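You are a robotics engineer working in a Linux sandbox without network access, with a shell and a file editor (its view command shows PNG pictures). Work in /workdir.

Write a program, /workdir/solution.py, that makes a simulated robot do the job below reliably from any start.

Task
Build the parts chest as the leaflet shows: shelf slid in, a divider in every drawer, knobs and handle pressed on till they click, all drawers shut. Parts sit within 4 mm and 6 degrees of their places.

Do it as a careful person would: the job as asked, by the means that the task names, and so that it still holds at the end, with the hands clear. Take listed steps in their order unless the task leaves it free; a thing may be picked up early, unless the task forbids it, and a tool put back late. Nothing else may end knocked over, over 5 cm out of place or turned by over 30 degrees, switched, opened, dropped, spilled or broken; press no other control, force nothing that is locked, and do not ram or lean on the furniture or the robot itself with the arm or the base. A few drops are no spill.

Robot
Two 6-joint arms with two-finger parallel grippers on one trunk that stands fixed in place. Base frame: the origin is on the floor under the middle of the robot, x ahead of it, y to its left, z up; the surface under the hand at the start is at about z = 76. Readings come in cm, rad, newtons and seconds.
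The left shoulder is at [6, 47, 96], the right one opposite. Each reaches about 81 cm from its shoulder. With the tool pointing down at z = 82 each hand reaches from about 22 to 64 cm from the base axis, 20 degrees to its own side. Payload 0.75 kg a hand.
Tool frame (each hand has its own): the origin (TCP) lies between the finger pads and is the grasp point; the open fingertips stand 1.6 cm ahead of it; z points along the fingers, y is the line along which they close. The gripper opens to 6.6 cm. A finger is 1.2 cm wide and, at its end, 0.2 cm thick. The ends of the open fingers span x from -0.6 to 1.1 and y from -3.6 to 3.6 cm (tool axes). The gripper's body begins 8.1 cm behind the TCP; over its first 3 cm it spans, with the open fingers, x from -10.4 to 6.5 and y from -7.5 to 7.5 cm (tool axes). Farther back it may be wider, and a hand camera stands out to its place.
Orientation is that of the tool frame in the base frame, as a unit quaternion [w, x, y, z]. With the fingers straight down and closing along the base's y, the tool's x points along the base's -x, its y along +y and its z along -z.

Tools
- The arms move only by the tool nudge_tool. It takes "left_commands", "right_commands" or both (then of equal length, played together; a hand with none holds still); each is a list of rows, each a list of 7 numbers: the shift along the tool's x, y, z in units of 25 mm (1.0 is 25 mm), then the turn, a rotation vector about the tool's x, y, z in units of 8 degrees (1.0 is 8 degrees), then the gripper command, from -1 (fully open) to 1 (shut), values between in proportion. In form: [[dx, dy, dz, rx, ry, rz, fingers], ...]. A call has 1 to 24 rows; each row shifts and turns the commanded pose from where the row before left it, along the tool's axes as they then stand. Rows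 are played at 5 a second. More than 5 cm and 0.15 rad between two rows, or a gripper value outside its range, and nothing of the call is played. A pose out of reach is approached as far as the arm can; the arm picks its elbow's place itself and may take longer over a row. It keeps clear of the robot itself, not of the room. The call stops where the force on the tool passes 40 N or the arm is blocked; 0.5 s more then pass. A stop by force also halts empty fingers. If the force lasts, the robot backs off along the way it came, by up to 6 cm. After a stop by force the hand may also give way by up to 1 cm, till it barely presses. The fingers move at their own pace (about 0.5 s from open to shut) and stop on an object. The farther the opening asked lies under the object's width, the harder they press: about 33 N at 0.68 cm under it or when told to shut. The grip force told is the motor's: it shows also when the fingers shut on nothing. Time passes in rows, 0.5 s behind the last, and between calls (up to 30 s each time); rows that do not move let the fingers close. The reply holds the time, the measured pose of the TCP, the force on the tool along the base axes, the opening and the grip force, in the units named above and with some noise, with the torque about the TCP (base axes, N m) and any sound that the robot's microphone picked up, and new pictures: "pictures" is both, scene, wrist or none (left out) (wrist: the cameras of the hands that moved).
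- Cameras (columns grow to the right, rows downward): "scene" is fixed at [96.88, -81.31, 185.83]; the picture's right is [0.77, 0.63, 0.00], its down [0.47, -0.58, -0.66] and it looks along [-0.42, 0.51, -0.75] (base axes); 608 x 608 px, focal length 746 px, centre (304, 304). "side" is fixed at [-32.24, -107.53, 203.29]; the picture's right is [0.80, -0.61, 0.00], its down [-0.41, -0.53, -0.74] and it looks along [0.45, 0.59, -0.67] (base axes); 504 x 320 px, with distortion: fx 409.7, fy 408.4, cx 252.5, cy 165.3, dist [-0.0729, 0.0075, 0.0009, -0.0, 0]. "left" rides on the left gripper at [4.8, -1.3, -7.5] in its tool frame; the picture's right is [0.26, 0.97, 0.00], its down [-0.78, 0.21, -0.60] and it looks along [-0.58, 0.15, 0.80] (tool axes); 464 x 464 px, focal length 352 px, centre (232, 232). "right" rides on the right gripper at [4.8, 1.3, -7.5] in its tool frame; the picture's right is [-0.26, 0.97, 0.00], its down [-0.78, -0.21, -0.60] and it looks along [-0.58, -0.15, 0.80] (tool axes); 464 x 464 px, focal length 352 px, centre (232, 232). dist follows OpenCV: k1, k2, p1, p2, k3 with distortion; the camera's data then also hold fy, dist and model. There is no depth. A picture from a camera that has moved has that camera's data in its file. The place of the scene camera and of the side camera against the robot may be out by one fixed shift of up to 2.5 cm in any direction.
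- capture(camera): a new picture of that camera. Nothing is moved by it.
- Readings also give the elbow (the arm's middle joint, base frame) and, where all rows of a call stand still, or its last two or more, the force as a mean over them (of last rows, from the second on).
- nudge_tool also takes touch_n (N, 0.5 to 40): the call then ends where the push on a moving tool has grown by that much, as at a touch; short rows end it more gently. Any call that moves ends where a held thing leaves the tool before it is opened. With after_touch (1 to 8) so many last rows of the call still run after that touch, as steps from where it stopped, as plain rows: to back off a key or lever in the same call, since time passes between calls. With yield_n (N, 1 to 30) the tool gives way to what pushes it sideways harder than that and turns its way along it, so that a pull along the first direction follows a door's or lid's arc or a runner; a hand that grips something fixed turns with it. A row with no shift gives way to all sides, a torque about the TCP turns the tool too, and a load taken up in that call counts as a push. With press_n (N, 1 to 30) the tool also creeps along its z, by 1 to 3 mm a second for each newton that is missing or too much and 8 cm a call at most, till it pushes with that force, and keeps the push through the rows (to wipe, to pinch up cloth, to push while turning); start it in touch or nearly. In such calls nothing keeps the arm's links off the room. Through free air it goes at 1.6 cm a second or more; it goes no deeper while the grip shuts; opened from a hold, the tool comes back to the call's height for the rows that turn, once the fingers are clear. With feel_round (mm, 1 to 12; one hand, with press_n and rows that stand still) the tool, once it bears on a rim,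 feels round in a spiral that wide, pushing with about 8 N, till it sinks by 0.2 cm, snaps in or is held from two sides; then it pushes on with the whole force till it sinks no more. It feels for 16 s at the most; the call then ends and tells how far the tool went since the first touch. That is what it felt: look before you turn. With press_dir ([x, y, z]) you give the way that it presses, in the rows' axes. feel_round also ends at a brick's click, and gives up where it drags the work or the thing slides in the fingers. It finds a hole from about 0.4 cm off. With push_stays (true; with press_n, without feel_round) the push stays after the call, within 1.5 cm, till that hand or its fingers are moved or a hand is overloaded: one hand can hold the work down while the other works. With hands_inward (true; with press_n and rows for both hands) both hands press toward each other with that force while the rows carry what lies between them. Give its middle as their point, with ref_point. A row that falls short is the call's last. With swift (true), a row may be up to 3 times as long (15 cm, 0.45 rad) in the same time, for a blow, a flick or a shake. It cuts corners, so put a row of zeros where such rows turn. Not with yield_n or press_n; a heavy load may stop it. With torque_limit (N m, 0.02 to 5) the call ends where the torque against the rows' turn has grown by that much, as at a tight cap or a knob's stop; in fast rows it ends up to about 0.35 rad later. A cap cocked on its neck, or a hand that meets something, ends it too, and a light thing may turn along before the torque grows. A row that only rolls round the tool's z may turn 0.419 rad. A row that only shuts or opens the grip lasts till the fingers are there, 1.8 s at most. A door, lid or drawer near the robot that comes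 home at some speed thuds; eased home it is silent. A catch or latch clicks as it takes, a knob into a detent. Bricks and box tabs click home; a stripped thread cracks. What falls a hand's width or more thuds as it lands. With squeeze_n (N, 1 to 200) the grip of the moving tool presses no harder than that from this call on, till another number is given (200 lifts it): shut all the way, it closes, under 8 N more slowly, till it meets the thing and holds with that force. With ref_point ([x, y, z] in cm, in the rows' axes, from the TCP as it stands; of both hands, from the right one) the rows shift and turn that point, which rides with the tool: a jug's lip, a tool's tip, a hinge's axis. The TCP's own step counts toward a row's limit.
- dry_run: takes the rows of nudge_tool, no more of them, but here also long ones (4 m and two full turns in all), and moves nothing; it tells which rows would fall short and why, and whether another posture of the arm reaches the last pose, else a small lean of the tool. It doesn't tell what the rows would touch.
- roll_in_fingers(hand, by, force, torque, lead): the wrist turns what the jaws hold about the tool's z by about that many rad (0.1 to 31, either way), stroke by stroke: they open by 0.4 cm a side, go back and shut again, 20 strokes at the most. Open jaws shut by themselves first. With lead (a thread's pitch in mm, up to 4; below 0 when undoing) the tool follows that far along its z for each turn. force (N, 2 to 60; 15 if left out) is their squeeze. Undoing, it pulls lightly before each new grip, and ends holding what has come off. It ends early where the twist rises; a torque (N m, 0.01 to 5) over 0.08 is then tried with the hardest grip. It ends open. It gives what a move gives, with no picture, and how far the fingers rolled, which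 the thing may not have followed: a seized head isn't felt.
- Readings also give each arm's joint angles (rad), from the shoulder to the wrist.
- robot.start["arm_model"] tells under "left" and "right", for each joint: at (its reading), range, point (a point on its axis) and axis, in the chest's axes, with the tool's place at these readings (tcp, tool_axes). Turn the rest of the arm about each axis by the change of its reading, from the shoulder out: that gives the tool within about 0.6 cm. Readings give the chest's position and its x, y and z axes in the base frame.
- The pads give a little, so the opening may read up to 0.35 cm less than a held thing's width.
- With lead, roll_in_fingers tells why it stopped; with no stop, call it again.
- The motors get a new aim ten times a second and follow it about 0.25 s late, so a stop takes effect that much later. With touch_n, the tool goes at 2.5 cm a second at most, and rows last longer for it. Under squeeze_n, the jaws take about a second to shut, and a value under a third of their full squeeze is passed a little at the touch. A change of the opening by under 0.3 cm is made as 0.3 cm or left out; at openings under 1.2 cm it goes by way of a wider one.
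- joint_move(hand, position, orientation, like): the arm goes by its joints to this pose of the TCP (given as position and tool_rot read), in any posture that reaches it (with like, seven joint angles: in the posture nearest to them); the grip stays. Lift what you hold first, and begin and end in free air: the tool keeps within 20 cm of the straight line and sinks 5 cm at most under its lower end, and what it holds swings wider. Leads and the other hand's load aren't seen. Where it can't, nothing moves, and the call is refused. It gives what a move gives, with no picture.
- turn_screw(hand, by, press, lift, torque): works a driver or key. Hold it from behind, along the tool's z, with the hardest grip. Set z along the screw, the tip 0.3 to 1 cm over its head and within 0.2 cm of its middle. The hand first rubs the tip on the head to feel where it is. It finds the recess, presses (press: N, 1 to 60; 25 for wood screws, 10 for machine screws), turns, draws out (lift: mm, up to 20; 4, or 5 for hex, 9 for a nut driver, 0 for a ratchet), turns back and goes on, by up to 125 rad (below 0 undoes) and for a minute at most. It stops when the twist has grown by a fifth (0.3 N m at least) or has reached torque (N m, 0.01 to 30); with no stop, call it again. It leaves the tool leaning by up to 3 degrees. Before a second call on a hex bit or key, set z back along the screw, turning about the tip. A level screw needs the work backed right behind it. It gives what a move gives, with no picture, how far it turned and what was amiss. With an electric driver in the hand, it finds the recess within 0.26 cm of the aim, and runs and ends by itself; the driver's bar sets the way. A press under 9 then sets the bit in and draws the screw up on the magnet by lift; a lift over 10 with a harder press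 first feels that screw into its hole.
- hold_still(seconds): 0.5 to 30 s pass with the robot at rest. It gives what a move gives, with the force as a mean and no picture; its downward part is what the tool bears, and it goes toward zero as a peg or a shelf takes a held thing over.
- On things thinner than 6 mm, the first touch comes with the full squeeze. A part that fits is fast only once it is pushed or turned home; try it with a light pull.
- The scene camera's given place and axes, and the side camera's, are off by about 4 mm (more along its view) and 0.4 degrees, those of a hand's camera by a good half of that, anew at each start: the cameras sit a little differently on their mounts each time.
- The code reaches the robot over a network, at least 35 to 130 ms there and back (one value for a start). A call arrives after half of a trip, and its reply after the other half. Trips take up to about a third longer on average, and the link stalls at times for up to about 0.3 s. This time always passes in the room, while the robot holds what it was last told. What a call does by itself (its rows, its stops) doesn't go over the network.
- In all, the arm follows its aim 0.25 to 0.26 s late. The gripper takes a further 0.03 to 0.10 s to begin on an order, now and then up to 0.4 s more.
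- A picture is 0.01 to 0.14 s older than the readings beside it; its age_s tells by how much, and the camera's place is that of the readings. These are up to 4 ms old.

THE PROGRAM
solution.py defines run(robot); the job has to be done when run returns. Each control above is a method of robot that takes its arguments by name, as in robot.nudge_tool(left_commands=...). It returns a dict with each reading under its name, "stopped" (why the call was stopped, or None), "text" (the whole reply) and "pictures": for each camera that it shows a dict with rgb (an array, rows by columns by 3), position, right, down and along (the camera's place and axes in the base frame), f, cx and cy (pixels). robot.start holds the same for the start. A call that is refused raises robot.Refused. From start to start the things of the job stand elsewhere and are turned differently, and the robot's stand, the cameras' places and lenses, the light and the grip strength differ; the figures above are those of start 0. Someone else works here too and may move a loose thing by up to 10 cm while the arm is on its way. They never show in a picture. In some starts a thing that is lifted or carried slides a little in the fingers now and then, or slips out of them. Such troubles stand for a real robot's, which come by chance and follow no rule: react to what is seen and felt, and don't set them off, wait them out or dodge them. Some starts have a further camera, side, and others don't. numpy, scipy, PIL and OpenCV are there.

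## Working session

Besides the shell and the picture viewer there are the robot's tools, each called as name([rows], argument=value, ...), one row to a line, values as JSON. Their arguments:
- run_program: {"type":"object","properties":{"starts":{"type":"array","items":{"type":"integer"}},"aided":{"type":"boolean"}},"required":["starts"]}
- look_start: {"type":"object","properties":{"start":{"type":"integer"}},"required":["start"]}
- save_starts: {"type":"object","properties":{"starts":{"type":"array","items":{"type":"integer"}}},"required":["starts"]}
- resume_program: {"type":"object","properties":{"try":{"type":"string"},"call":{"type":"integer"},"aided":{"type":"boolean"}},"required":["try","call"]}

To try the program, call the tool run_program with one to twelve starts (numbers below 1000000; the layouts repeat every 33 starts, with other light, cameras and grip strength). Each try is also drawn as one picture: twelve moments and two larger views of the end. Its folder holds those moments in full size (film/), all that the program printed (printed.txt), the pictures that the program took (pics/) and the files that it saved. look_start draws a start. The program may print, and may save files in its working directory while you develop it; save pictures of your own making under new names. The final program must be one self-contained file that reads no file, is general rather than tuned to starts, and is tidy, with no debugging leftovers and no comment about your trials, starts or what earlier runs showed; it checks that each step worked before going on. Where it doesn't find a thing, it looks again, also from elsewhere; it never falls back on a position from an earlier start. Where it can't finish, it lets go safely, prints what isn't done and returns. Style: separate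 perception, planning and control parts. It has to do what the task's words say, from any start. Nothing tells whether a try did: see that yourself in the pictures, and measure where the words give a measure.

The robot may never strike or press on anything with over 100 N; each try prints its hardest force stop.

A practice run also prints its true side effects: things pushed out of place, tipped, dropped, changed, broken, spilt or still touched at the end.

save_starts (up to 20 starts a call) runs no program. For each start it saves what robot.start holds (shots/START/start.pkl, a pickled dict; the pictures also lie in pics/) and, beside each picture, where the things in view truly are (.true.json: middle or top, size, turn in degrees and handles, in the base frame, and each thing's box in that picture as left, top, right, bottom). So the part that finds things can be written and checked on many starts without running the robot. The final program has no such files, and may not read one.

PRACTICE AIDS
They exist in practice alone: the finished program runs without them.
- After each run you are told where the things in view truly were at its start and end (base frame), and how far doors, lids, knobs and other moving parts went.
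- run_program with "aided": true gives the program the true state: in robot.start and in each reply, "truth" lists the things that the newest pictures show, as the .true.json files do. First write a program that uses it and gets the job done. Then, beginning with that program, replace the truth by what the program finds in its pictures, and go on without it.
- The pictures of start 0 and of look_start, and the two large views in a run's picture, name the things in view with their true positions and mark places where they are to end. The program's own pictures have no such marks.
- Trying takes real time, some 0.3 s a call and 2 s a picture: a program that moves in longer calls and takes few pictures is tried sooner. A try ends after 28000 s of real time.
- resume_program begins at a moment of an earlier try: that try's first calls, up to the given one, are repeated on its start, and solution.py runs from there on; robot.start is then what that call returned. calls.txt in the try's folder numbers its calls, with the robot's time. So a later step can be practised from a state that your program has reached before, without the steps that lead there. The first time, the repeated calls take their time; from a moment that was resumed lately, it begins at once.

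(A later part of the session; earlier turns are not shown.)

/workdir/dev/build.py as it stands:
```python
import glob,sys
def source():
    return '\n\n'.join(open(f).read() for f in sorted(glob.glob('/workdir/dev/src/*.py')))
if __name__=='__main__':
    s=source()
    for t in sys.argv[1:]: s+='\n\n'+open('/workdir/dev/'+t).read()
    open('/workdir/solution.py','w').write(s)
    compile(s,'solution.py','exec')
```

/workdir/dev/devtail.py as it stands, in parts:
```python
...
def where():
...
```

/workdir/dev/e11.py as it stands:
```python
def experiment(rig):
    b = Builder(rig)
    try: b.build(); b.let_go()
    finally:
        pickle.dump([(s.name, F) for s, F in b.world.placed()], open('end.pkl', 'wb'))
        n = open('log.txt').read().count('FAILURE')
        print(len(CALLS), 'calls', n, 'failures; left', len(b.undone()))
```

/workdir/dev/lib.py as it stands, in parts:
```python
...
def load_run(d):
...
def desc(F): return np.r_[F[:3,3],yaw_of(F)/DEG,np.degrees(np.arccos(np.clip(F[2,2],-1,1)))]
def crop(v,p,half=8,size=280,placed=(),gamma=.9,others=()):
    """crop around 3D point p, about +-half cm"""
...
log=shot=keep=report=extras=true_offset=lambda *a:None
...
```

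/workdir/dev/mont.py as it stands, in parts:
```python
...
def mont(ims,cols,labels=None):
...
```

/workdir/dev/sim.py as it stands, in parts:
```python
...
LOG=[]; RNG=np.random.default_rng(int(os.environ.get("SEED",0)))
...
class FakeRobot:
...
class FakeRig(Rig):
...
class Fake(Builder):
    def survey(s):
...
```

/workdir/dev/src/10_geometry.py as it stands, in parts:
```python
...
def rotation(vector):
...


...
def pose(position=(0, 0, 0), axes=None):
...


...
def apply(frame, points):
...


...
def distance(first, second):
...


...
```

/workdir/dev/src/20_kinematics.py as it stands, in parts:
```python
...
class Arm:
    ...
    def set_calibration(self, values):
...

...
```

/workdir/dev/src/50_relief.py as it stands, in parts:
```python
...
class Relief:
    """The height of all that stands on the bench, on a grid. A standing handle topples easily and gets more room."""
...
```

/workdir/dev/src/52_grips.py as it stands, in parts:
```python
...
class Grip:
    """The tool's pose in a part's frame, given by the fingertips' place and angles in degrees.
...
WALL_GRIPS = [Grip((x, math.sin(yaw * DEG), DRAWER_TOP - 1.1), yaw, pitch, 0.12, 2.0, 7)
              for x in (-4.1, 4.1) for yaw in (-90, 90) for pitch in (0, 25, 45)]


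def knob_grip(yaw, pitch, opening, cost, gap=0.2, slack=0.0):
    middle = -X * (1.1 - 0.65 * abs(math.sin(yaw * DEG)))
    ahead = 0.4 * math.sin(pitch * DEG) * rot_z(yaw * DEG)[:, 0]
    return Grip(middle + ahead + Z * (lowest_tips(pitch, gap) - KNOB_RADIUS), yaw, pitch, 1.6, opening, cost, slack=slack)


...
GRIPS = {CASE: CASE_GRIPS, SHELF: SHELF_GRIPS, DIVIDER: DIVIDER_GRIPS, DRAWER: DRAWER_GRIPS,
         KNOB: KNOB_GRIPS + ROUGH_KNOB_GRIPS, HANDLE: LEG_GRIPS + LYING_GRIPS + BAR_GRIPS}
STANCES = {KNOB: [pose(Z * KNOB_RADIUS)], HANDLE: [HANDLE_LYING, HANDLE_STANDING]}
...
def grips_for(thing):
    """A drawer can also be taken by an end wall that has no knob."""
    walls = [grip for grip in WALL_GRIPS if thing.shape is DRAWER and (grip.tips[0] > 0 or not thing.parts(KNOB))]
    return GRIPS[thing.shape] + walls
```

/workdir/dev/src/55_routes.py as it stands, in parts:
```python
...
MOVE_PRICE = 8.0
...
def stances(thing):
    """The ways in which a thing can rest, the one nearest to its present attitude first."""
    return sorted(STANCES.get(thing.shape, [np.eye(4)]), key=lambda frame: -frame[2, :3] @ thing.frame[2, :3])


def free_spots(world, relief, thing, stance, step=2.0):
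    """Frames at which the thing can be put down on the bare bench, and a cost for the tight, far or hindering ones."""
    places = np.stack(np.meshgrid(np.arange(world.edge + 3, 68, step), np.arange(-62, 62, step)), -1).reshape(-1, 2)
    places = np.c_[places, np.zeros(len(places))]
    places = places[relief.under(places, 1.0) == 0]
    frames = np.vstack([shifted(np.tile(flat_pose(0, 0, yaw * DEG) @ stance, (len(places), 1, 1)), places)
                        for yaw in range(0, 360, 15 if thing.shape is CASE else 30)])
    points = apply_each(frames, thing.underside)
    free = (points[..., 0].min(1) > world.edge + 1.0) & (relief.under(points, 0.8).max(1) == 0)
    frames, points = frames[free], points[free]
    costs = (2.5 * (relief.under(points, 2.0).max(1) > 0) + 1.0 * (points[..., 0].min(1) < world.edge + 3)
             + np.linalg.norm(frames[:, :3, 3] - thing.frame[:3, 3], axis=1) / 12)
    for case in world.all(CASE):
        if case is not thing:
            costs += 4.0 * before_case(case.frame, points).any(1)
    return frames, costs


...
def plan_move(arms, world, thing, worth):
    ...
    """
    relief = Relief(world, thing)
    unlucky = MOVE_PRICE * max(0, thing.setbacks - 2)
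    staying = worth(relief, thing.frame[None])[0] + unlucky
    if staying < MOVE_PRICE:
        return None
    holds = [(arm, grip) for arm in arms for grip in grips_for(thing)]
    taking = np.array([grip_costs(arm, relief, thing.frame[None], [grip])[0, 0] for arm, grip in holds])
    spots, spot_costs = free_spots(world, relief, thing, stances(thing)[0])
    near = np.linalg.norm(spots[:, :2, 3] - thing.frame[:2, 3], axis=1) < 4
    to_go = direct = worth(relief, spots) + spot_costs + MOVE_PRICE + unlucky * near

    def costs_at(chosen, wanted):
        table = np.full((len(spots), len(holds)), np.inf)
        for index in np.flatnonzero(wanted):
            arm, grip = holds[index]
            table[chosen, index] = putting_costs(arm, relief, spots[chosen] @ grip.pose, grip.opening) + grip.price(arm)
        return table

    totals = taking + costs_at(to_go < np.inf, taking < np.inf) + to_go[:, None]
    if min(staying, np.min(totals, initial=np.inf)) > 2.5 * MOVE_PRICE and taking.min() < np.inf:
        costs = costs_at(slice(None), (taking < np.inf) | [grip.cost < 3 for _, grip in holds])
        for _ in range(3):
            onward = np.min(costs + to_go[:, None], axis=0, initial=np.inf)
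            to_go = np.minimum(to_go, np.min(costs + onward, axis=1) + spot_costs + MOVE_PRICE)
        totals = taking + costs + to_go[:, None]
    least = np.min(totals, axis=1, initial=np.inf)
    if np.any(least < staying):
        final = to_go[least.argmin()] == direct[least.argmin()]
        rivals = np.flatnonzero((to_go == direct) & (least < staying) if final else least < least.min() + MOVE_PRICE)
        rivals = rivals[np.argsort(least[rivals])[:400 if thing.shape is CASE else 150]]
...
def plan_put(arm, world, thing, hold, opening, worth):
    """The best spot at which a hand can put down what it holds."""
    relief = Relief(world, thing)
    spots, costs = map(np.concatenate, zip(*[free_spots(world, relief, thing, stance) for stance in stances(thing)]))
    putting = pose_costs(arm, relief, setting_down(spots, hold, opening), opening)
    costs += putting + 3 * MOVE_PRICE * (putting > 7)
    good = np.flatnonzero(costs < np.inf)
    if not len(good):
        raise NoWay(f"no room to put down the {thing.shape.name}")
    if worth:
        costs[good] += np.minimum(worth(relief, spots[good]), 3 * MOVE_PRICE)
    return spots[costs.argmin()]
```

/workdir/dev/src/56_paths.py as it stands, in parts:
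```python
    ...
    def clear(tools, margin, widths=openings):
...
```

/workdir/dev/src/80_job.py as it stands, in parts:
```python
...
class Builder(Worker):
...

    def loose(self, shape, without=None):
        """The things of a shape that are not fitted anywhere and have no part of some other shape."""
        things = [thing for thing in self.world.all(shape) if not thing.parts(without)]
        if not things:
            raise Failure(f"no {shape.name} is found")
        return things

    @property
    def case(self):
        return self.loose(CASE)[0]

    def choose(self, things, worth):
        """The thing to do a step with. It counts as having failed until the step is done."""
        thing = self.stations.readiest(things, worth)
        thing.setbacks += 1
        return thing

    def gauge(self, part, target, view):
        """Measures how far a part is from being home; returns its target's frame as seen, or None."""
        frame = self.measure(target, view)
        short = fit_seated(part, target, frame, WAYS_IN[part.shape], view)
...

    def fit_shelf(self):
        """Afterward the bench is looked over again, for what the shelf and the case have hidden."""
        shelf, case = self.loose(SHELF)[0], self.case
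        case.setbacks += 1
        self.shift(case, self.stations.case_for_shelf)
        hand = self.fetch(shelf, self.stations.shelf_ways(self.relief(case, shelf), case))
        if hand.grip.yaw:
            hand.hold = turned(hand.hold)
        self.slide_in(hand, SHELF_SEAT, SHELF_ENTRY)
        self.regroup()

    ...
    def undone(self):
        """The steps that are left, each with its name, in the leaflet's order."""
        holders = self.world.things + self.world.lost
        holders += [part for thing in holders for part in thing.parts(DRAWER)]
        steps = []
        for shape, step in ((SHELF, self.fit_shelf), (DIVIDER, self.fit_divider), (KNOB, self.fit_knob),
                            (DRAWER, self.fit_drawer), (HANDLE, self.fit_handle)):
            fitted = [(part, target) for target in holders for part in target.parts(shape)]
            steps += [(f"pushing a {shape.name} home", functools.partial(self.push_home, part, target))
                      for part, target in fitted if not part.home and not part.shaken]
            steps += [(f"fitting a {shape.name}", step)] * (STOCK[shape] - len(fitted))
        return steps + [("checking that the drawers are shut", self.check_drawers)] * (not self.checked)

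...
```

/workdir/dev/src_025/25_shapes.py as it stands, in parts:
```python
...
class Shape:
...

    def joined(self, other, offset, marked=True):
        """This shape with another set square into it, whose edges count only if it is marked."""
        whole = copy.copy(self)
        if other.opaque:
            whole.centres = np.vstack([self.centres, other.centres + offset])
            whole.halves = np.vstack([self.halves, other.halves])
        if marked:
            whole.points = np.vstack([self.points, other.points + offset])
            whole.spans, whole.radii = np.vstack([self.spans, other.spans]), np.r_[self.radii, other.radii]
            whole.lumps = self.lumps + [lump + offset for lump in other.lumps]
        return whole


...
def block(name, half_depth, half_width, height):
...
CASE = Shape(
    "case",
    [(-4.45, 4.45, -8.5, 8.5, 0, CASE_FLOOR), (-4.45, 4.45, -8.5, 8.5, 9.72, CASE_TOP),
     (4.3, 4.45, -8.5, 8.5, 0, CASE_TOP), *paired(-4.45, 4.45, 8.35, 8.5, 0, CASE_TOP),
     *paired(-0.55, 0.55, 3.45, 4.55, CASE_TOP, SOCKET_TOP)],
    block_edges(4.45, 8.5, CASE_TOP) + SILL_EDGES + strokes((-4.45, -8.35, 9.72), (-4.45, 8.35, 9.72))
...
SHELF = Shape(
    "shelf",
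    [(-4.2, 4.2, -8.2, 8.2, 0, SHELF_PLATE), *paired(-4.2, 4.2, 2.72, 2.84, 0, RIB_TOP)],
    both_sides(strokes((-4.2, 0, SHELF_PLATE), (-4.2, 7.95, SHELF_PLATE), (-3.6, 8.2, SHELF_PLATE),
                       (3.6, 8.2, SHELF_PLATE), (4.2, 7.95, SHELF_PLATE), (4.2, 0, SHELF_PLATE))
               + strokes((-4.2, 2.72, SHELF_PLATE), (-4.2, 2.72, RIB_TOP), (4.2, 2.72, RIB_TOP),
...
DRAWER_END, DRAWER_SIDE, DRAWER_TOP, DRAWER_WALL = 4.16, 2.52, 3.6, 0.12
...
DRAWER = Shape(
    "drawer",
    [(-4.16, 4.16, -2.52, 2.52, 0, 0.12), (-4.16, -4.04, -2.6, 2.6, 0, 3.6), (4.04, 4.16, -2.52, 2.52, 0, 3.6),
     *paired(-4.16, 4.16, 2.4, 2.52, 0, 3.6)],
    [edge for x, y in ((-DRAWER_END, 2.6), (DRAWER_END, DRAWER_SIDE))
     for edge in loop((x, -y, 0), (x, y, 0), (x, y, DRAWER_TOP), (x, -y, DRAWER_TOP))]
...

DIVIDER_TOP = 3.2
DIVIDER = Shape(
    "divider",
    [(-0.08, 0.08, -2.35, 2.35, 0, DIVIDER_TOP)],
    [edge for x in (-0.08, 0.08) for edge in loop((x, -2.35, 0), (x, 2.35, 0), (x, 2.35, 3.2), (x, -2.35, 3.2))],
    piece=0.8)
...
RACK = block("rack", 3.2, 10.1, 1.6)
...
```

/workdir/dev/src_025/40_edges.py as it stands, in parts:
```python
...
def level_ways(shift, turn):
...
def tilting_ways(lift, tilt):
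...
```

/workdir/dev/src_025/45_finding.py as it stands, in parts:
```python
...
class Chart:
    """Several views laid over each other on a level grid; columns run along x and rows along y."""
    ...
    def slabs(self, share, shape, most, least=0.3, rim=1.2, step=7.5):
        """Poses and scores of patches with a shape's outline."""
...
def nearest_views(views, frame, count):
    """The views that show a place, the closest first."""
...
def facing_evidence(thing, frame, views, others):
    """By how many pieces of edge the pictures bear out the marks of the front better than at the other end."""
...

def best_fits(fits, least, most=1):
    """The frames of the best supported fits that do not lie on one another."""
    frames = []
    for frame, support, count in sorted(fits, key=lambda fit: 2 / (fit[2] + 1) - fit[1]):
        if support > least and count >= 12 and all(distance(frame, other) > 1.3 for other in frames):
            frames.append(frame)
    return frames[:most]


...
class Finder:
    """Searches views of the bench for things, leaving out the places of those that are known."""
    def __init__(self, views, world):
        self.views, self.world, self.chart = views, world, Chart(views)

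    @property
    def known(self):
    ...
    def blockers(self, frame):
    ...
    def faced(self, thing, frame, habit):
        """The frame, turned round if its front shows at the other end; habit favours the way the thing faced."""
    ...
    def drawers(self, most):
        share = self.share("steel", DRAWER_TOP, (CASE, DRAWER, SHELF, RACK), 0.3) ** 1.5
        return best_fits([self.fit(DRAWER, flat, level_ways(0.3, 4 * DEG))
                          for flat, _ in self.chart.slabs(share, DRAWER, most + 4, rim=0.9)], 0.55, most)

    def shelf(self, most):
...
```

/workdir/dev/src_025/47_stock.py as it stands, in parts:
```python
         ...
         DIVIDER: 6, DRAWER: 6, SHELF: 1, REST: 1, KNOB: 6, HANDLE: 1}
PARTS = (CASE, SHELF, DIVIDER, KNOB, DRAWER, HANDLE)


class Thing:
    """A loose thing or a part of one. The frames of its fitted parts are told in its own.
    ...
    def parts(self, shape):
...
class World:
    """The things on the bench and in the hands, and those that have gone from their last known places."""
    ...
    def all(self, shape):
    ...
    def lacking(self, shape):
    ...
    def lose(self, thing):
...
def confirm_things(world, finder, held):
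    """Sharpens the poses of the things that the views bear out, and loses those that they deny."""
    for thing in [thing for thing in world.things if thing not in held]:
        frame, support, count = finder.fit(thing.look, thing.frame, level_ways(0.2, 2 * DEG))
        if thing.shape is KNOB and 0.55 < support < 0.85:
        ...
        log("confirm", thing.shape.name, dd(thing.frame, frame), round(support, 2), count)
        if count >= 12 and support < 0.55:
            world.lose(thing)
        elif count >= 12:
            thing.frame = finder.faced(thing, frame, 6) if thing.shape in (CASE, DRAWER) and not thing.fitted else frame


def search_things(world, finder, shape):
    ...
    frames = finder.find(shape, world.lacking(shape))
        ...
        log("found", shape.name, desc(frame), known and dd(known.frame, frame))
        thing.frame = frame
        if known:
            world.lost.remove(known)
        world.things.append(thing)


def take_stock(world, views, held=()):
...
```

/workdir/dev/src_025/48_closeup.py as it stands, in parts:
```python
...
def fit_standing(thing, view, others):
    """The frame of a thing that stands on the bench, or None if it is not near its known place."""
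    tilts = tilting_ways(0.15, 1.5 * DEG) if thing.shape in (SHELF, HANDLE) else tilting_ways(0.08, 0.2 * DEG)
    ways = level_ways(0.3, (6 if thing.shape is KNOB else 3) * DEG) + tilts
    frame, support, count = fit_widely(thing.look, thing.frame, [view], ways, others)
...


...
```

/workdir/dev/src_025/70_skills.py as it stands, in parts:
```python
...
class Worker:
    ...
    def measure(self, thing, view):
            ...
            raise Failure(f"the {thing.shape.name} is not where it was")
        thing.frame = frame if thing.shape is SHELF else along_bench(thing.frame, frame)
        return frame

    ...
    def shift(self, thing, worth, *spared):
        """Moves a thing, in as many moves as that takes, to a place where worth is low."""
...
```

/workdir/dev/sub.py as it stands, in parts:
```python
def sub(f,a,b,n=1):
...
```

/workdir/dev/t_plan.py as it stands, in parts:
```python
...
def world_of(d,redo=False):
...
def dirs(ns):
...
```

View /workdir/v/a.png

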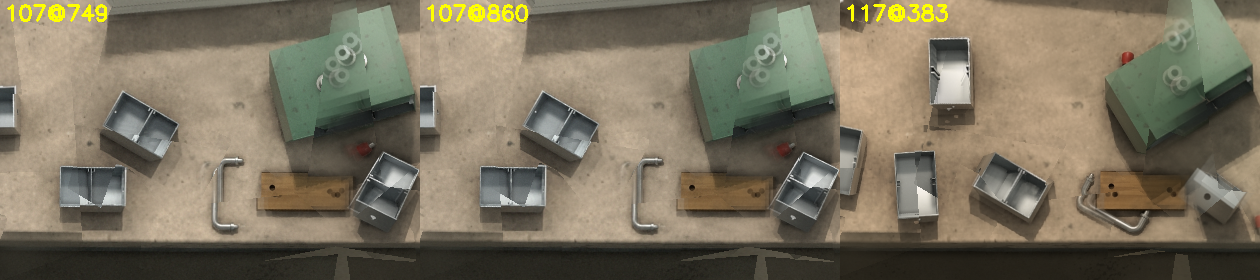

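```bash
cd /workdir/dev; cat > /tmp/ed.py <<'E'
from sub import sub
f='src/25_shapes.py'
sub(f,'''DIVIDER_TOP = 3.2
''','''# Attitudes that a dropped drawer may come to rest in: aslant on something, on an end or on a side
SLANTS = [rotation(sign * tilt * DEG * axis) for sign in (1, -1) for axis, tilt in ((Y, 9), (Y, 19), (X, 14), (X, 28))]
TUMBLES = [rotation(sign * 90 * DEG * axis) for sign in (1, -1) for axis in (X, Y)]

DIVIDER_TOP = 3.2
''')
sub(f,'''    def joined(self, other''','''    def resting(self, attitude):
        """Its frame over the origin when it touches the ground in some attitude, and the block that it then fills."""
        half = np.abs(attitude) @ (self.high - self.middle)
        return pose(half * Z - attitude @ self.middle, attitude), block(self.name, *half * (1, 1, 2))

    def joined(self, other''')
f='src/45_finding.py'
sub(f,'''        share = self.share("steel", DRAWER_TOP, (CASE, DRAWER, SHELF, RACK), 0.3) ** 1.5
        return best_fits([self.fit(DRAWER, flat, level_ways(0.3, 4 * DEG))
                          for flat, _ in self.chart.slabs(share, DRAWER, most + 4, rim=0.9)], 0.55, most)
''','''        """Only if too few show upright are other attitudes tried."""
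        def patches(outline):
            share = self.share("steel", outline.high[2], (CASE, DRAWER, SHELF, RACK), 0.3) ** 1.5
            return [flat for flat, _ in self.chart.slabs(share * self.workspace, outline, most + 4, rim=0.9)]

        level, flats = level_ways(0.3, 4 * DEG), patches(DRAWER)
        fits = [self.fit(DRAWER, flat, level) for flat in flats]
        if len(best_fits(fits, 0.85, most)) < most:
            ways = level + tilting_ways(0.15, 4 * DEG)
            others = [self.fit(DRAWER, flat @ DRAWER.resting(slant)[0], ways, rounds=(1.0, 0.5, 0.2))
                      for flat, fit in zip(flats, fits) if 0.35 < fit[1] < 0.85 for slant in SLANTS]
            others += [self.fit(DRAWER, flat @ frame, level, rounds=(1.5, 0.6, 0.2))
                       for frame, outline in map(DRAWER.resting, TUMBLES) for flat in patches(outline)[:most + 1]]
            log("drawers", [(desc(f), round(s, 2), c) for f, s, c in sorted(fits + others, key=lambda fit: -fit[1])[:4]])
            fits += [(frame, support - 0.05, count) for frame, support, count in others]
        return best_fits(fits, 0.66, most, DRAWER.middle, 3.3)
''')
sub(f,'''def best_fits(fits, least, most=1):
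    """The frames of the best supported fits that do not lie on one another."""
    frames = []
    for frame, support, count in sorted(fits, key=lambda fit: 2 / (fit[2] + 1) - fit[1]):
        if support > least and count >= 12 and all(distance(frame, other) > 1.3 for other in frames):''','''def best_fits(fits, least, most=1, middle=0 * Z, apart=1.3):
    """The frames of the best supported fits whose middles lie apart."""
    frames = []
    for frame, support, count in sorted(fits, key=lambda fit: 2 / (fit[2] + 1) - fit[1]):
        if support > least and count >= 12 and all(distance(frame @ pose(middle), other @ pose(middle)) > apart for other in frames):''')
sub(f,'''        self.views, self.world, self.chart = views, world, Chart(views)
''','''        self.views, self.world, self.chart = views, world, Chart(views)
        self.workspace = self.chart.places[..., 0] < 75
''')
E
PYTHONPATH=. python3 /tmp/ed.py
cat > t_drop.py <<'E'
from lib import *
import lib
lib.log=lambda *a:print('   ',*a) if a[0] in('drawers',) else None
ims=[]
for a in sys.argv[1:]:
    r,c=a.split('@'); D,arms,V=load_run('/workdir/runs/'+r)
    cs=sorted({v.call for v in V['tour']},key=lambda k:abs(k-int(c)))[0]; W=[v for v in V['tour'] if v.call==cs]
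    w=World(); t=time.time(); take_stock(w,W); print(a,f'{time.time()-t:.1f}s',{s.name:w.lacking(s) for s in PARTS if w.lacking(s)})
    F=Finder(W,w)
    for d in w.all(DRAWER):
        vs=nearest_views(W,d.frame,4); e0=facing_evidence(d,d.frame,vs,F.blockers(d.frame))
        p=Thing(DIVIDER); p.frame=DIVIDER_SEAT; p.home=True; d.fitted=[p]
        print(desc(d.frame),round(F.fit(DRAWER,d.frame,level_ways(.05,.002))[1],2),'ev',round(e0,1),round(facing_evidence(d,d.frame,vs,F.blockers(d.frame)),1))
        if d.frame[2,2]<.999: ims+=[crop(v,apply(d.frame,DRAWER.middle),8,240,[(DRAWER,d.frame)]) for v in vs]
if ims: cv2.imwrite('../v/a.png',mont(ims,4))
E
python3 t_drop.py 025_start107@749 025_start117@383 025_start107@1758
```

```text
    drawers [(array([ 40.82,  -5.41,  77.16, -26.88,  16.29]), 0.96, 257), (array([49.77, 25.75, 76.  , 60.34,  0.  ]), 0.95, 251), (array([ 42.  ,  59.92,  76.  , -90.41,   0.  ]), 0.94, 203), (array([ 41.89,  31.88,  76.  , -91.  ,   0.  ]), 0.94, 167)]
025_start107@749 8.5s {'divider': 2, 'knob': 1}
[  49.77   25.75   76.   -119.66    0.  ] 0.96 ev 27.6 51.5
[51.81 46.02 76.   90.26  0.  ] 0.96 ev 25.7 69.5
[ 42.    59.92  76.   -90.41   0.  ] 0.94 ev 28.9 38.1
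[41.89 31.88 76.   89.    0.  ] 0.98 ev 21.3 65.5
[51.9  57.86 76.   89.25  0.  ] 0.94 ev 26.0 57.2
[ 40.82  -5.41  77.16 -26.88  16.29] 0.96 ev 21.7 32.3
    drawers [(array([ 70.95,  42.29,  76.  , -22.81,   0.  ]), 0.97, 280), (array([42.15, 34.09, 76.  ,  3.46,  0.  ]), 0.96, 194), (array([56.58, 29.71, 76.  ,  0.75,  0.  ]), 0.95, 298), (array([ 39.12,  -3.8 ,  80.16, -36.09,  90.  ]), 0.95, 195)]
025_start117@383 8.1s {'divider': 2}
[ 70.95  42.29  76.   -22.81   0.  ] 0.97 ev 25.9 15.8
[42.15 34.09 76.    3.46  0.  ] 0.95 ev 17.7 26.4
[56.58 29.71 76.    0.75  0.  ] 0.95 ev 33.6 30.3
[ 45.41  44.27  76.   -12.28   0.  ] 0.94 ev 34.0 37.7
[  41.98   21.97   76.   -119.85    0.  ] 0.94 ev 19.0 63.4
[ 39.12  -3.8   80.16 -36.09  90.  ] 0.95 ev 18.0 16.1
025_start107@1758 5.2s {'divider': 1}
[  49.79   25.76   76.   -119.59    0.  ] 0.94 ev 28.8 58.3
[41.85 33.92 76.   88.74  0.  ] 0.98 ev 21.3 65.4
[45.99 45.99 76.   89.62  0.  ] 0.94 ev 24.9 70.3
[ 43.87  57.8   76.   119.36   0.  ] 0.95 ev 14.1 44.7
[42.11 17.99 76.   59.77  0.  ] 0.91 ev 36.0 61.0
[ 61.49  37.71  76.   -57.56   0.  ] 0.86 ev 10.4 45.0
```

```bash
cd /workdir/dev; cat > /tmp/ed.py <<'E'
from sub import sub
f='src/47_stock.py'
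sub(f,'''    @property
    def radius(self):''','''    @property
    def askew(self):
        return self.shape is DRAWER and self.frame[2, 2] < UPRIGHT

    @property
    def radius(self):''')
sub(f,'''PARTS = (CASE, SHELF, DIVIDER, KNOB, DRAWER, HANDLE)
''','''PARTS = (CASE, SHELF, DIVIDER, KNOB, DRAWER, HANDLE)
UPRIGHT = math.cos(3 * DEG)
''')
sub(f,'''        if count >= 12 and support < 0.55:
            world.lose(thing)
        elif count >= 12:
            thing.frame = finder.faced(thing, frame, 6) if thing.shape in (CASE, DRAWER) and not thing.fitted else frame
''','''        if count >= 12 and support < (0.75 if thing.shape is DRAWER else 0.55):
            world.lose(thing)
        elif count >= 12:
            thing.frame = finder.faced(thing, frame, 6) if thing.shape in (CASE, DRAWER) and not thing.parts(SHELF) else frame
''')
sub(f,'''        thing.frame = frame
        if known:
''','''        thing.frame = frame
        for divider in thing.parts(DIVIDER):
            divider.home &= frame[2, 2] > 0.7
        if known:
''')
f='src/48_closeup.py'
sub(f,'''    tilts = tilting_ways(0.15, 1.5 * DEG) if thing.shape in (SHELF, HANDLE) else tilting_ways(0.08, 0.2 * DEG)
''','''    tilts = tilting_ways(0.15, 1.5 * DEG) if thing.askew or thing.shape in (SHELF, HANDLE) else tilting_ways(0.08, 0.2 * DEG)
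''')
f='src/70_skills.py'
sub(f,"thing.frame = frame if thing.shape is SHELF else","thing.frame = frame if thing.askew or thing.shape is SHELF else")
f='src/80_job.py'
sub(f,'''    def fit_shelf(self):''','''    def set_upright(self, drawer):
        self.shift(drawer, lambda relief, frames: np.where(frames[:, 2, 2] < UPRIGHT, np.inf, 0.0))

    def fit_shelf(self):''')
sub(f,'''        steps = []
''','''        steps = [("setting a drawer upright", functools.partial(self.set_upright, thing))
                 for thing in self.world.things if thing.askew and thing not in self.held]
''')
E
PYTHONPATH=. python3 /tmp/ed.py
cat ../runs/02[45]_start*/log.txt | grep -E "measure drawer" | awk '{print $(NF-1)}' | python3 -c "
import sys,numpy as np
a=np.array([float(x) for x in sys.stdin]); print(len(a),np.percentile(a,[0,1,2,3,5,10,25,50]).round(2), np.sort(a)[:40])"
cat ../runs/02[45]_start*/log.txt | grep -E "confirm drawer" | awk '{print $(NF-1)}' | python3 -c "
import sys,numpy as np
a=np.array([float(x) for x in sys.stdin]); print(len(a), np.sort(a)[:40])"
for s in knob handle shelf case divider; do cat ../runs/02[45]_start*/log.txt | grep -E "confirm $s" | awk '{print $(NF-1)}' | python3 -c "
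import sys,numpy as np
a=np.array([float(x) for x in sys.stdin]); print('$s',len(a), np.sort(a)[:20], np.median(a))"; done
```

```text
1279 [0.3  0.62 0.72 0.75 0.78 0.82 0.86 0.9 ] [0.3  0.42 0.46 0.46 0.48 0.5  0.5  0.51 0.54 0.56 0.57 0.58 0.62 0.62
 0.65 0.66 0.67 0.67 0.68 0.68 0.69 0.69 0.69 0.72 0.72 0.72 0.72 0.73
 0.73 0.73 0.74 0.74 0.74 0.74 0.75 0.75 0.75 0.75 0.75 0.75]
390 [0.3  0.47 0.48 0.49 0.49 0.5  0.5  0.51 0.51 0.52 0.52 0.52 0.52 0.53
 0.64 0.71 0.71 0.77 0.78 0.78 0.79 0.79 0.79 0.8  0.82 0.83 0.84 0.86
 0.87 0.87 0.87 0.88 0.88 0.88 0.88 0.88 0.88 0.89 0.89 0.89]
knob 310 [0.   0.   0.24 0.41 0.46 0.47 0.62 0.86 0.86 0.87 0.88 0.89 0.89 0.89
 0.89 0.89 0.9  0.9  0.9  0.9 ] 0.95
handle 70 [0.31 0.5  0.5  0.72 0.73 0.77 0.78 0.79 0.8  0.8  0.81 0.81 0.81 0.81
 0.81 0.82 0.82 0.82 0.82 0.82] 0.86
shelf 4 [0.94 0.96 0.97 0.99] 0.965
case 72 [0.8  0.8  0.8  0.8  0.81 0.81 0.82 0.83 0.83 0.84 0.86 0.86 0.86 0.92
 0.93 0.94 0.94 0.94 0.94 0.94] 0.95
divider 191 [0.73 0.75 0.75 0.76 0.76 0.76 0.77 0.77 0.77 0.77 0.78 0.78 0.78 0.78
 0.78 0.78 0.79 0.79 0.79 0.79] 0.86
```

```bash
cd /workdir/dev; sed -i 's/(0.75 if thing.shape is DRAWER else 0.55)/(0.7 if thing.shape is DRAWER else 0.55)/' src/47_stock.py; grep -E "measure drawer" ../runs/02[45]_start*/log.txt | awk '$(NF-1)<0.7' | cut -c9-170
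cat > t_right.py <<'E'
import sim
from sim import *
# righting of tumbled drawers in the offline sim
n=int(sys.argv[1]); d=list(dirs([n]))[0]; rng=np.random.default_rng(n)
for k,att in enumerate(TUMBLES+SLANTS[1::2]):
  for rep in range(2):
    LOG.clear(); w,arms=world_of(d); rig=FakeRig(FakeRobot(n)); EDGE[0]=w.edge
    for kk,h in rig.hands.items(): h.arm.set_calibration(arms[kk].calibration)
    b=Fake(rig); b.world=b.stations.world=w; b.survey()
    t=w.all(DRAWER)[0]; S,_=free_spots(w,Relief(w,t),t,np.eye(4)); S=S[(S[:,0,3]<55)&(S[:,1,3]>-10)&(S[:,1,3]<50)]
    t.frame=S[rng.integers(len(S))]@DRAWER.resting(att)[0]; f0=desc(t.frame); t0=time.time()
    try: b.undone()[0][1](); res='ok'
    except Failure as e: res=str(e)+where()
    print(k,f0,res,[l.split('drawer')[1][:42] for l in LOG if l.startswith('TAKE drawer')],f'{time.time()-t0:.0f}s')
E
python3 t_right.py 5
```

```text
024_start35/log.txt:[233] measure drawer [41.31 29.79 76.13 11.76  0.09] [-0.05  0.    0.13  0.   -0.09 -0.56] 0.69 42
024_start35/log.txt:[236] measure drawer [40.6  29.65 76.08 11.76  0.03] [-0.73  0.01  0.08  0.02  0.02 -0.  ] 0.69 38
024_start35/log.txt:[252] measure drawer [42.41 30.   76.02 88.26  0.03] [ 0.15  0.02  0.02  0.02 -0.01 -1.86] 0.5 37
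024_start35/log.txt:[355] measure drawer [42.42 34.75 76.01 89.72  0.03] [0.34 0.18 0.01 0.02 0.02 1.57] 0.54 40
024_start35/log.txt:[358] measure drawer [42.74 34.84 76.01 88.46  0.07] [ 0.1  -0.32  0.01  0.07  0.02 -1.26] 0.58 47
024_start42/log.txt:[366] measure drawer [59.26 22.65 75.92 22.82  0.09] [ 0.48  1.6  -0.08  0.07 -0.06  8.72] 0.46 52
025_start102/log.txt:[614] measure drawer [  41.96   35.04   75.98 -116.48    0.11] [-0.28 -0.16 -0.02  0.03 -0.1  -6.12] 0.67 73
025_start102/log.txt:[618] measure drawer [  42.07   34.33   75.67 -133.41    0.76] [  0.59   0.41  -0.33  -0.67   0.36 -16.93] 0.57 73
025_start102/log.txt:[723] measure drawer [  43.93   35.43   76.01 -132.37    0.26] [-0.59 -0.07  0.01 -0.04 -0.25  0.03] 0.66 66
025_start102/log.txt:[738] measure drawer [ 48.7   -4.23  76.14 155.13   0.21] [-0.19  0.05  0.14 -0.17 -0.13  5.04] 0.56 69
025_start107/log.txt:[100] measure drawer [55.36 25.25 76.35  4.52  0.11] [ 1.09  0.38  0.35 -0.04 -0.11  2.18] 0.46 73
025_start107/log.txt:[827] measure drawer [ 41.95  -5.97  75.82 152.9    0.36] [-0.45 -0.05 -0.18  0.03 -0.36 -0.33] 0.51 84
025_start107/log.txt:[863] measure drawer [ 41.12  -5.5   76.04 154.02   0.19] [ 0.53 -0.07  0.04 -0.06  0.18  0.53] 0.48 93
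025_start107/log.txt:[899] measure drawer [ 41.21  -5.64  76.08 154.55   0.11] [ 0.23 -0.    0.08 -0.07 -0.09  1.13] 0.62 71
025_start107/log.txt:[903] measure drawer [ 41.44  -5.81  75.92 154.29   0.07] [-0.28  0.06 -0.08 -0.06  0.02 -0.26] 0.62 79
025_start107/log.txt:[1391] measure drawer [ 55.41  18.24  76.02 149.24   0.09] [-0.23 -0.03  0.02 -0.02 -0.09 -1.06] 0.65 56
025_start107/log.txt:[1395] measure drawer [ 55.84  17.92  76.22 149.35   0.05] [-0.53  0.06  0.22  0.01  0.05  0.11] 0.67 82
025_start107/log.txt:[2382] measure drawer [ 62.03  35.8   75.99 120.76   0.26] [ 0.01 -0.03 -0.01  0.04 -0.25  0.38] 0.69 76
025_start107/log.txt:[2404] measure drawer [ 59.9   41.92  76.07 119.69   0.1 ] [ 0.09  0.    0.07  0.01 -0.1   0.11] 0.68 70
025_start107/log.txt:[2982] measure drawer [  63.93   41.85   76.07 -149.6     0.06] [ 0.19 -0.02  0.07  0.05  0.01  0.42] 0.68 68
025_start112/log.txt:[501] measure drawer [60.37 22.01 75.89 21.09  0.09] [ 1.52 -0.01 -0.11 -0.01  0.09  0.34] 0.3 73
025_start117/log.txt:[485] measure drawer [ 43.56  -5.    75.64 -27.11   0.28] [ 0.73  1.34 -0.36 -0.06  0.28  2.15] 0.42 70
025_start122/log.txt:[131] measure drawer [41.46  9.05 76.2  -4.84  0.08] [ 0.04  1.35  0.2   0.07  0.02 -1.43] 0.5 76
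0 [  53.46   35.1    78.6  -120.     90.  ] no way to bring the drawer where it is neededset_upright>shift>make_room>plan_room [] 4s
0 [ 51.7  44.   78.6 -90.   90. ] no way to bring the drawer where it is neededset_upright>shift>make_room>plan_room [] 4s
1 [46.1  38.   80.16  0.   90.  ] no way to bring the drawer where it is neededset_upright>shift>make_room>plan_room [] 4s
1 [ 53.9   45.8   80.16 -90.    90.  ] ok [' left [-2.6  0.   1.4] 0 42 0.0 [ 53.9   4'] 0s
2 [ 44.8   45.56  78.6  150.    90.  ] ok [' left [4.1 1.  2.5] 90 45 0.0 [ 44.8   45.'] 1s
2 [ 49.9  37.8  78.6 180.   90. ] ok [' left [-0.   0.   1.4] 180 0 0.0 [47.57 13', ' left [-0.   0.   1.4] 180 0 0.0 [47.11 21', ' left [-4.1  1.   2.5] 90 45 0.0 [ 49.9  3'] 7s
3 [  44.34   43.1    80.16 -150.     90.  ] no way to bring the drawer where it is neededset_upright>shift>make_room>plan_room [] 3s
3 [41.9  43.8  80.16 90.   90.  ] ok [' left [2.6 0.  1.4] 180 42 0.0 [41.9  43.8'] 0s
4 [ 41.39  46.29  77.35 -30.    19.  ] ok [' left [0.  0.  1.4] 0 0 0.0 [ 41.39  46.29'] 0s
4 [45.31 44.   77.35  0.   19.  ] ok [' left [0.5 0.  1.4] 0 20 0.0 [45.31 44.   '] 0s
5 [47.05 40.   77.22 90.   28.  ] ok [' left [0.  0.  1.4] 0 0 0.0 [47.05 40.   7'] 0s
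5 [ 41.17  43.58  77.22 120.    28.  ] ok [' left [0.  0.  1.4] 0 0 0.0 [ 41.17  43.58'] 1s
6 [ 53.31  46.    77.35 180.    19.  ] ok [' left [-1.   0.   1.4] 180 40 0.0 [ 53.31 '] 1s
6 [ 45.61  48.51  77.35 120.    19.  ] ok [' left [0.  0.  1.4] 0 0 0.0 [ 45.61  48.51'] 0s
7 [46.32 43.27 77.22 30.   28.  ] ok [' left [0.  0.  1.4] 0 0 0.0 [46.32 43.27 7'] 0s
7 [47.9  41.15 77.22  0.   28.  ] ok [' left [0.  0.  1.4] 0 0 0.0 [47.9  41.15 7'] 0s
```

```bash
cd /workdir/dev; cat > /tmp/ed.py <<'E'
from sub import sub
f='src/25_shapes.py'
sub(f,'''# Attitudes that a dropped drawer may come to rest in: aslant on something, on an end or on a side
SLANTS = [rotation(sign * tilt * DEG * axis) for sign in (1, -1) for axis, tilt in ((Y, 9), (Y, 19), (X, 14), (X, 28))]
TUMBLES = [rotation(sign * 90 * DEG * axis) for sign in (1, -1) for axis in (X, Y)]
''','''# A dropped drawer may come to rest aslant on something, on an end or on a side
SLANTS = [DRAWER.resting(rotation(sign * tilt * DEG * axis))[0]
          for sign in (1, -1) for axis, tilt in ((Y, 9), (Y, 19), (X, 14), (X, 28))]
TUMBLES = [DRAWER.resting(rotation(sign * 90 * DEG * axis)) for sign in (1, -1) for axis in (X, Y)]
''')
f='src/45_finding.py'
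sub(f,"flat @ DRAWER.resting(slant)[0]","flat @ slant")
sub(f,"in map(DRAWER.resting, TUMBLES) for","in TUMBLES for")
f='src/52_grips.py'
sub(f,'''
def knob_grip(''','''TUMBLED_GRIPS = [Grip(Z * (outline.high[2] - 1.8), yaw, pitch, 2 * outline.high[1], 2 * outline.high[1] + 1.1, 2,
                      resting=frame) for frame, outline in TUMBLES for yaw in (0, 180) for pitch in (0, 20)]


def knob_grip(''')
sub(f,'''              for x in (-4.1, 4.1) for yaw in (-90, 90) for pitch in (0, 25, 45)]

TUMBLED''','''              for x in (-4.1, 4.1) for yaw in (-90, 90) for pitch in (0, 25, 45)]
TUMBLED''')
sub(f,"    return GRIPS[thing.shape] + walls","    return GRIPS[thing.shape] + walls + TUMBLED_GRIPS * thing.askew")
f='src/47_stock.py'
sub(f,"return self.shape is DRAWER and self.frame[2, 2] < UPRIGHT","return self.shape is DRAWER and bool(self.frame[2, 2] < UPRIGHT)")
f='src/55_routes.py'
sub(f,'''    return sorted(STANCES.get(thing.shape, [np.eye(4)]), key=lambda frame: -frame[2, :3] @ thing.frame[2, :3])
''','''    tumbled = [frame for frame, _ in TUMBLES if thing.askew and frame[2, :3] @ thing.frame[2, :3] > 0.9]
    return sorted(STANCES.get(thing.shape, [np.eye(4)]) + tumbled, key=lambda frame: -frame[2, :3] @ thing.frame[2, :3])
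''')
sub(f,'''def free_spots(world, relief, thing, stance, step=2.0):
    """Frames at which the thing can be put down on the bare bench, and a cost for the tight, far or hindering ones."""''','''def free_spots(world, relief, thing, postures, step=2.0):
    """Frames at which a thing can rest in some stances on the bare bench, and a cost for tight, far or hindering ones."""''')
sub(f,'''                        for yaw in range(0, 360, 15 if thing.shape is CASE else 30)])''','''                        for stance in postures for yaw in range(0, 360, 15 if thing.shape is CASE else 30)])''')
sub(f,"free_spots(world, relief, thing, stances(thing)[0])","free_spots(world, relief, thing, stances(thing)[:1 + thing.askew])")
sub(f,"spots, costs = map(np.concatenate, zip(*[free_spots(world, relief, thing, stance) for stance in stances(thing)]))","spots, costs = free_spots(world, relief, thing, stances(thing))")
sub(f,'''    costs += putting + 3 * MOVE_PRICE * (putting > 7)
''','''    costs += putting + 3 * MOVE_PRICE * (putting > 7) + MOVE_PRICE * thing.askew * (spots[:, 2, 2] < UPRIGHT)
''')
sub('t_right.py',"enumerate(TUMBLES+SLANTS[1::2])","enumerate([f for f,_ in TUMBLES])")
sub('t_right.py',"DRAWER.resting(att)[0]","att")
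sub('t_right.py',"t,np.eye(4))","t,[np.eye(4)])")
sub('t_right.py',"range(2)","range(3)")
E
PYTHONPATH=. python3 /tmp/ed.py; python3 t_right.py 5
```

```text
0 [  53.46   35.1    78.6  -120.     90.  ] no way to bring the drawer where it is neededset_upright>shift>make_room>plan_room [] 38s
0 [ 51.7  44.   78.6 -90.   90. ] no way to bring the drawer where it is neededset_upright>shift>make_room>plan_room [] 39s
0 [47.9 39.8 78.6  0.  90. ] ok [' left [2.3 0.  1.4] 0 0 0.0 [47.11 21.52 7', ' left [ 4.1 -1.   2.5] -90 45 0.0 [47.9 39'] 7s
1 [ 53.9   45.8   80.16 -90.    90.  ] ok [' left [-2.6  0.   1.4] 0 42 0.0 [ 53.9   4'] 0s
1 [ 45.46  43.1   80.16 150.    90.  ] ok [' left [-2.6  0.   1.4] 0 42 0.0 [ 45.46  4'] 0s
1 [ 51.7   36.    80.16 180.    90.  ] ok [' left [0.   0.   6.52] 180 0 0.0 [ 51.7   ', ' left [1.  0.  1.4] 0 40 0.0 [49.98 36.11 '] 2s
2 [  45.     45.56   78.6  -150.     90.  ] ok [' left [0.5 0.  1.4] 0 20 0.0 [62.01 31.   ', ' left [-4.1  1.   2.5] 90 45 0.0 [  45.   '] 6s
2 [43.7 42.  78.6 90.  90. ] no way to bring the drawer where it is neededset_upright>shift>make_room>plan_room [] 35s
2 [ 41.    44.44  78.6  -30.    90.  ] ok [' left [-4.1  1.   2.5] 90 45 0.0 [ 41.    '] 1s
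3 [47.7  44.   80.16  0.   90.  ] ok [' left [0.   0.   6.52] 0 0 0.0 [47.7  44. ', ' left [-1.   0.   1.4] 180 40 0.0 [ 47.75 '] 2s
3 [47.9  41.8  80.16 90.   90.  ] ok [' left [2.6 0.  1.4] 180 42 0.0 [47.9  41.8'] 0s
3 [ 41.    45.56  80.16 120.    90.  ] ok [' left [2.6 0.  1.4] 180 42 0.0 [ 41.    45'] 0s
```

```bash
cd /workdir/dev; sed -i 's/(taking < np.inf) | \[grip.cost < 3 for _, grip in holds\]/(taking < np.inf) | [grip.cost < 3 or thing.askew for _, grip in holds]/' src/55_routes.py; python3 t_right.py 5 | cut -c1-200 | grep -E "^[02]"; grep -n "free_spots" src/*.py | cut -c1-150
```

```text
0 [  53.46   35.1    78.6  -120.     90.  ] ok [' left [0.  0.  3.4] 180 0 0.0 [  53.46   3', ' left [ 4.1 -1.   2.5] -90 45 0.0 [  53.95'] 3s
0 [ 51.7  44.   78.6 -90.   90. ] ok [' left [0.  0.  3.4] 180 20 0.0 [ 51.7  44.', ' left [-4.1 -1.   2.5] -90 45 0.0 [  52.99'] 3s
0 [47.9 39.8 78.6  0.  90. ] ok [' left [0.  0.  3.4] 0 0 0.0 [47.9 39.8 78.', ' left [-4.1 -1.   2.5] -90 45 0.0 [  48.88'] 3s
2 [  45.     45.56   78.6  -150.     90.  ] ok [' left [0.  0.  3.4] 0 0 0.0 [  45.     45.', ' left [-4.1  1.   2.5] 90 45 0.0 [45.8  46'] 3s
2 [43.7 42.  78.6 90.  90. ] ok [' left [0.  0.  3.4] 0 0 0.0 [43.7 42.  78.', ' left [-4.1  1.   2.5] 90 45 0.0 [43.88 42'] 3s
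2 [ 41.    44.44  78.6  -30.    90.  ] ok [' left [-4.1  1.   2.5] 90 45 0.0 [ 41.    '] 1s
src/55_routes.py:81:def free_spots(world, relief, thing, postures, step=2.0):
src/55_routes.py:147:    spots, spot_costs = free_spots(world, relief, thing, stances(thing)[:1 + thing.askew])
src/55_routes.py:251:    spots, costs = free_spots(world, relief, thing, stances(thing))
```

```bash
cd /workdir/dev; python3 build.py devtail.py e11.py; rm -rf src_027; cp -r src src_027
free -m; df -h /workdir | tail -1
```

```text
               total        used        free      shared  buff/cache   available
Mem:            3984         445        3322          13         501        3538
Swap:              0           0           0
/dev/vda        252G   15G   67G  18% /
```

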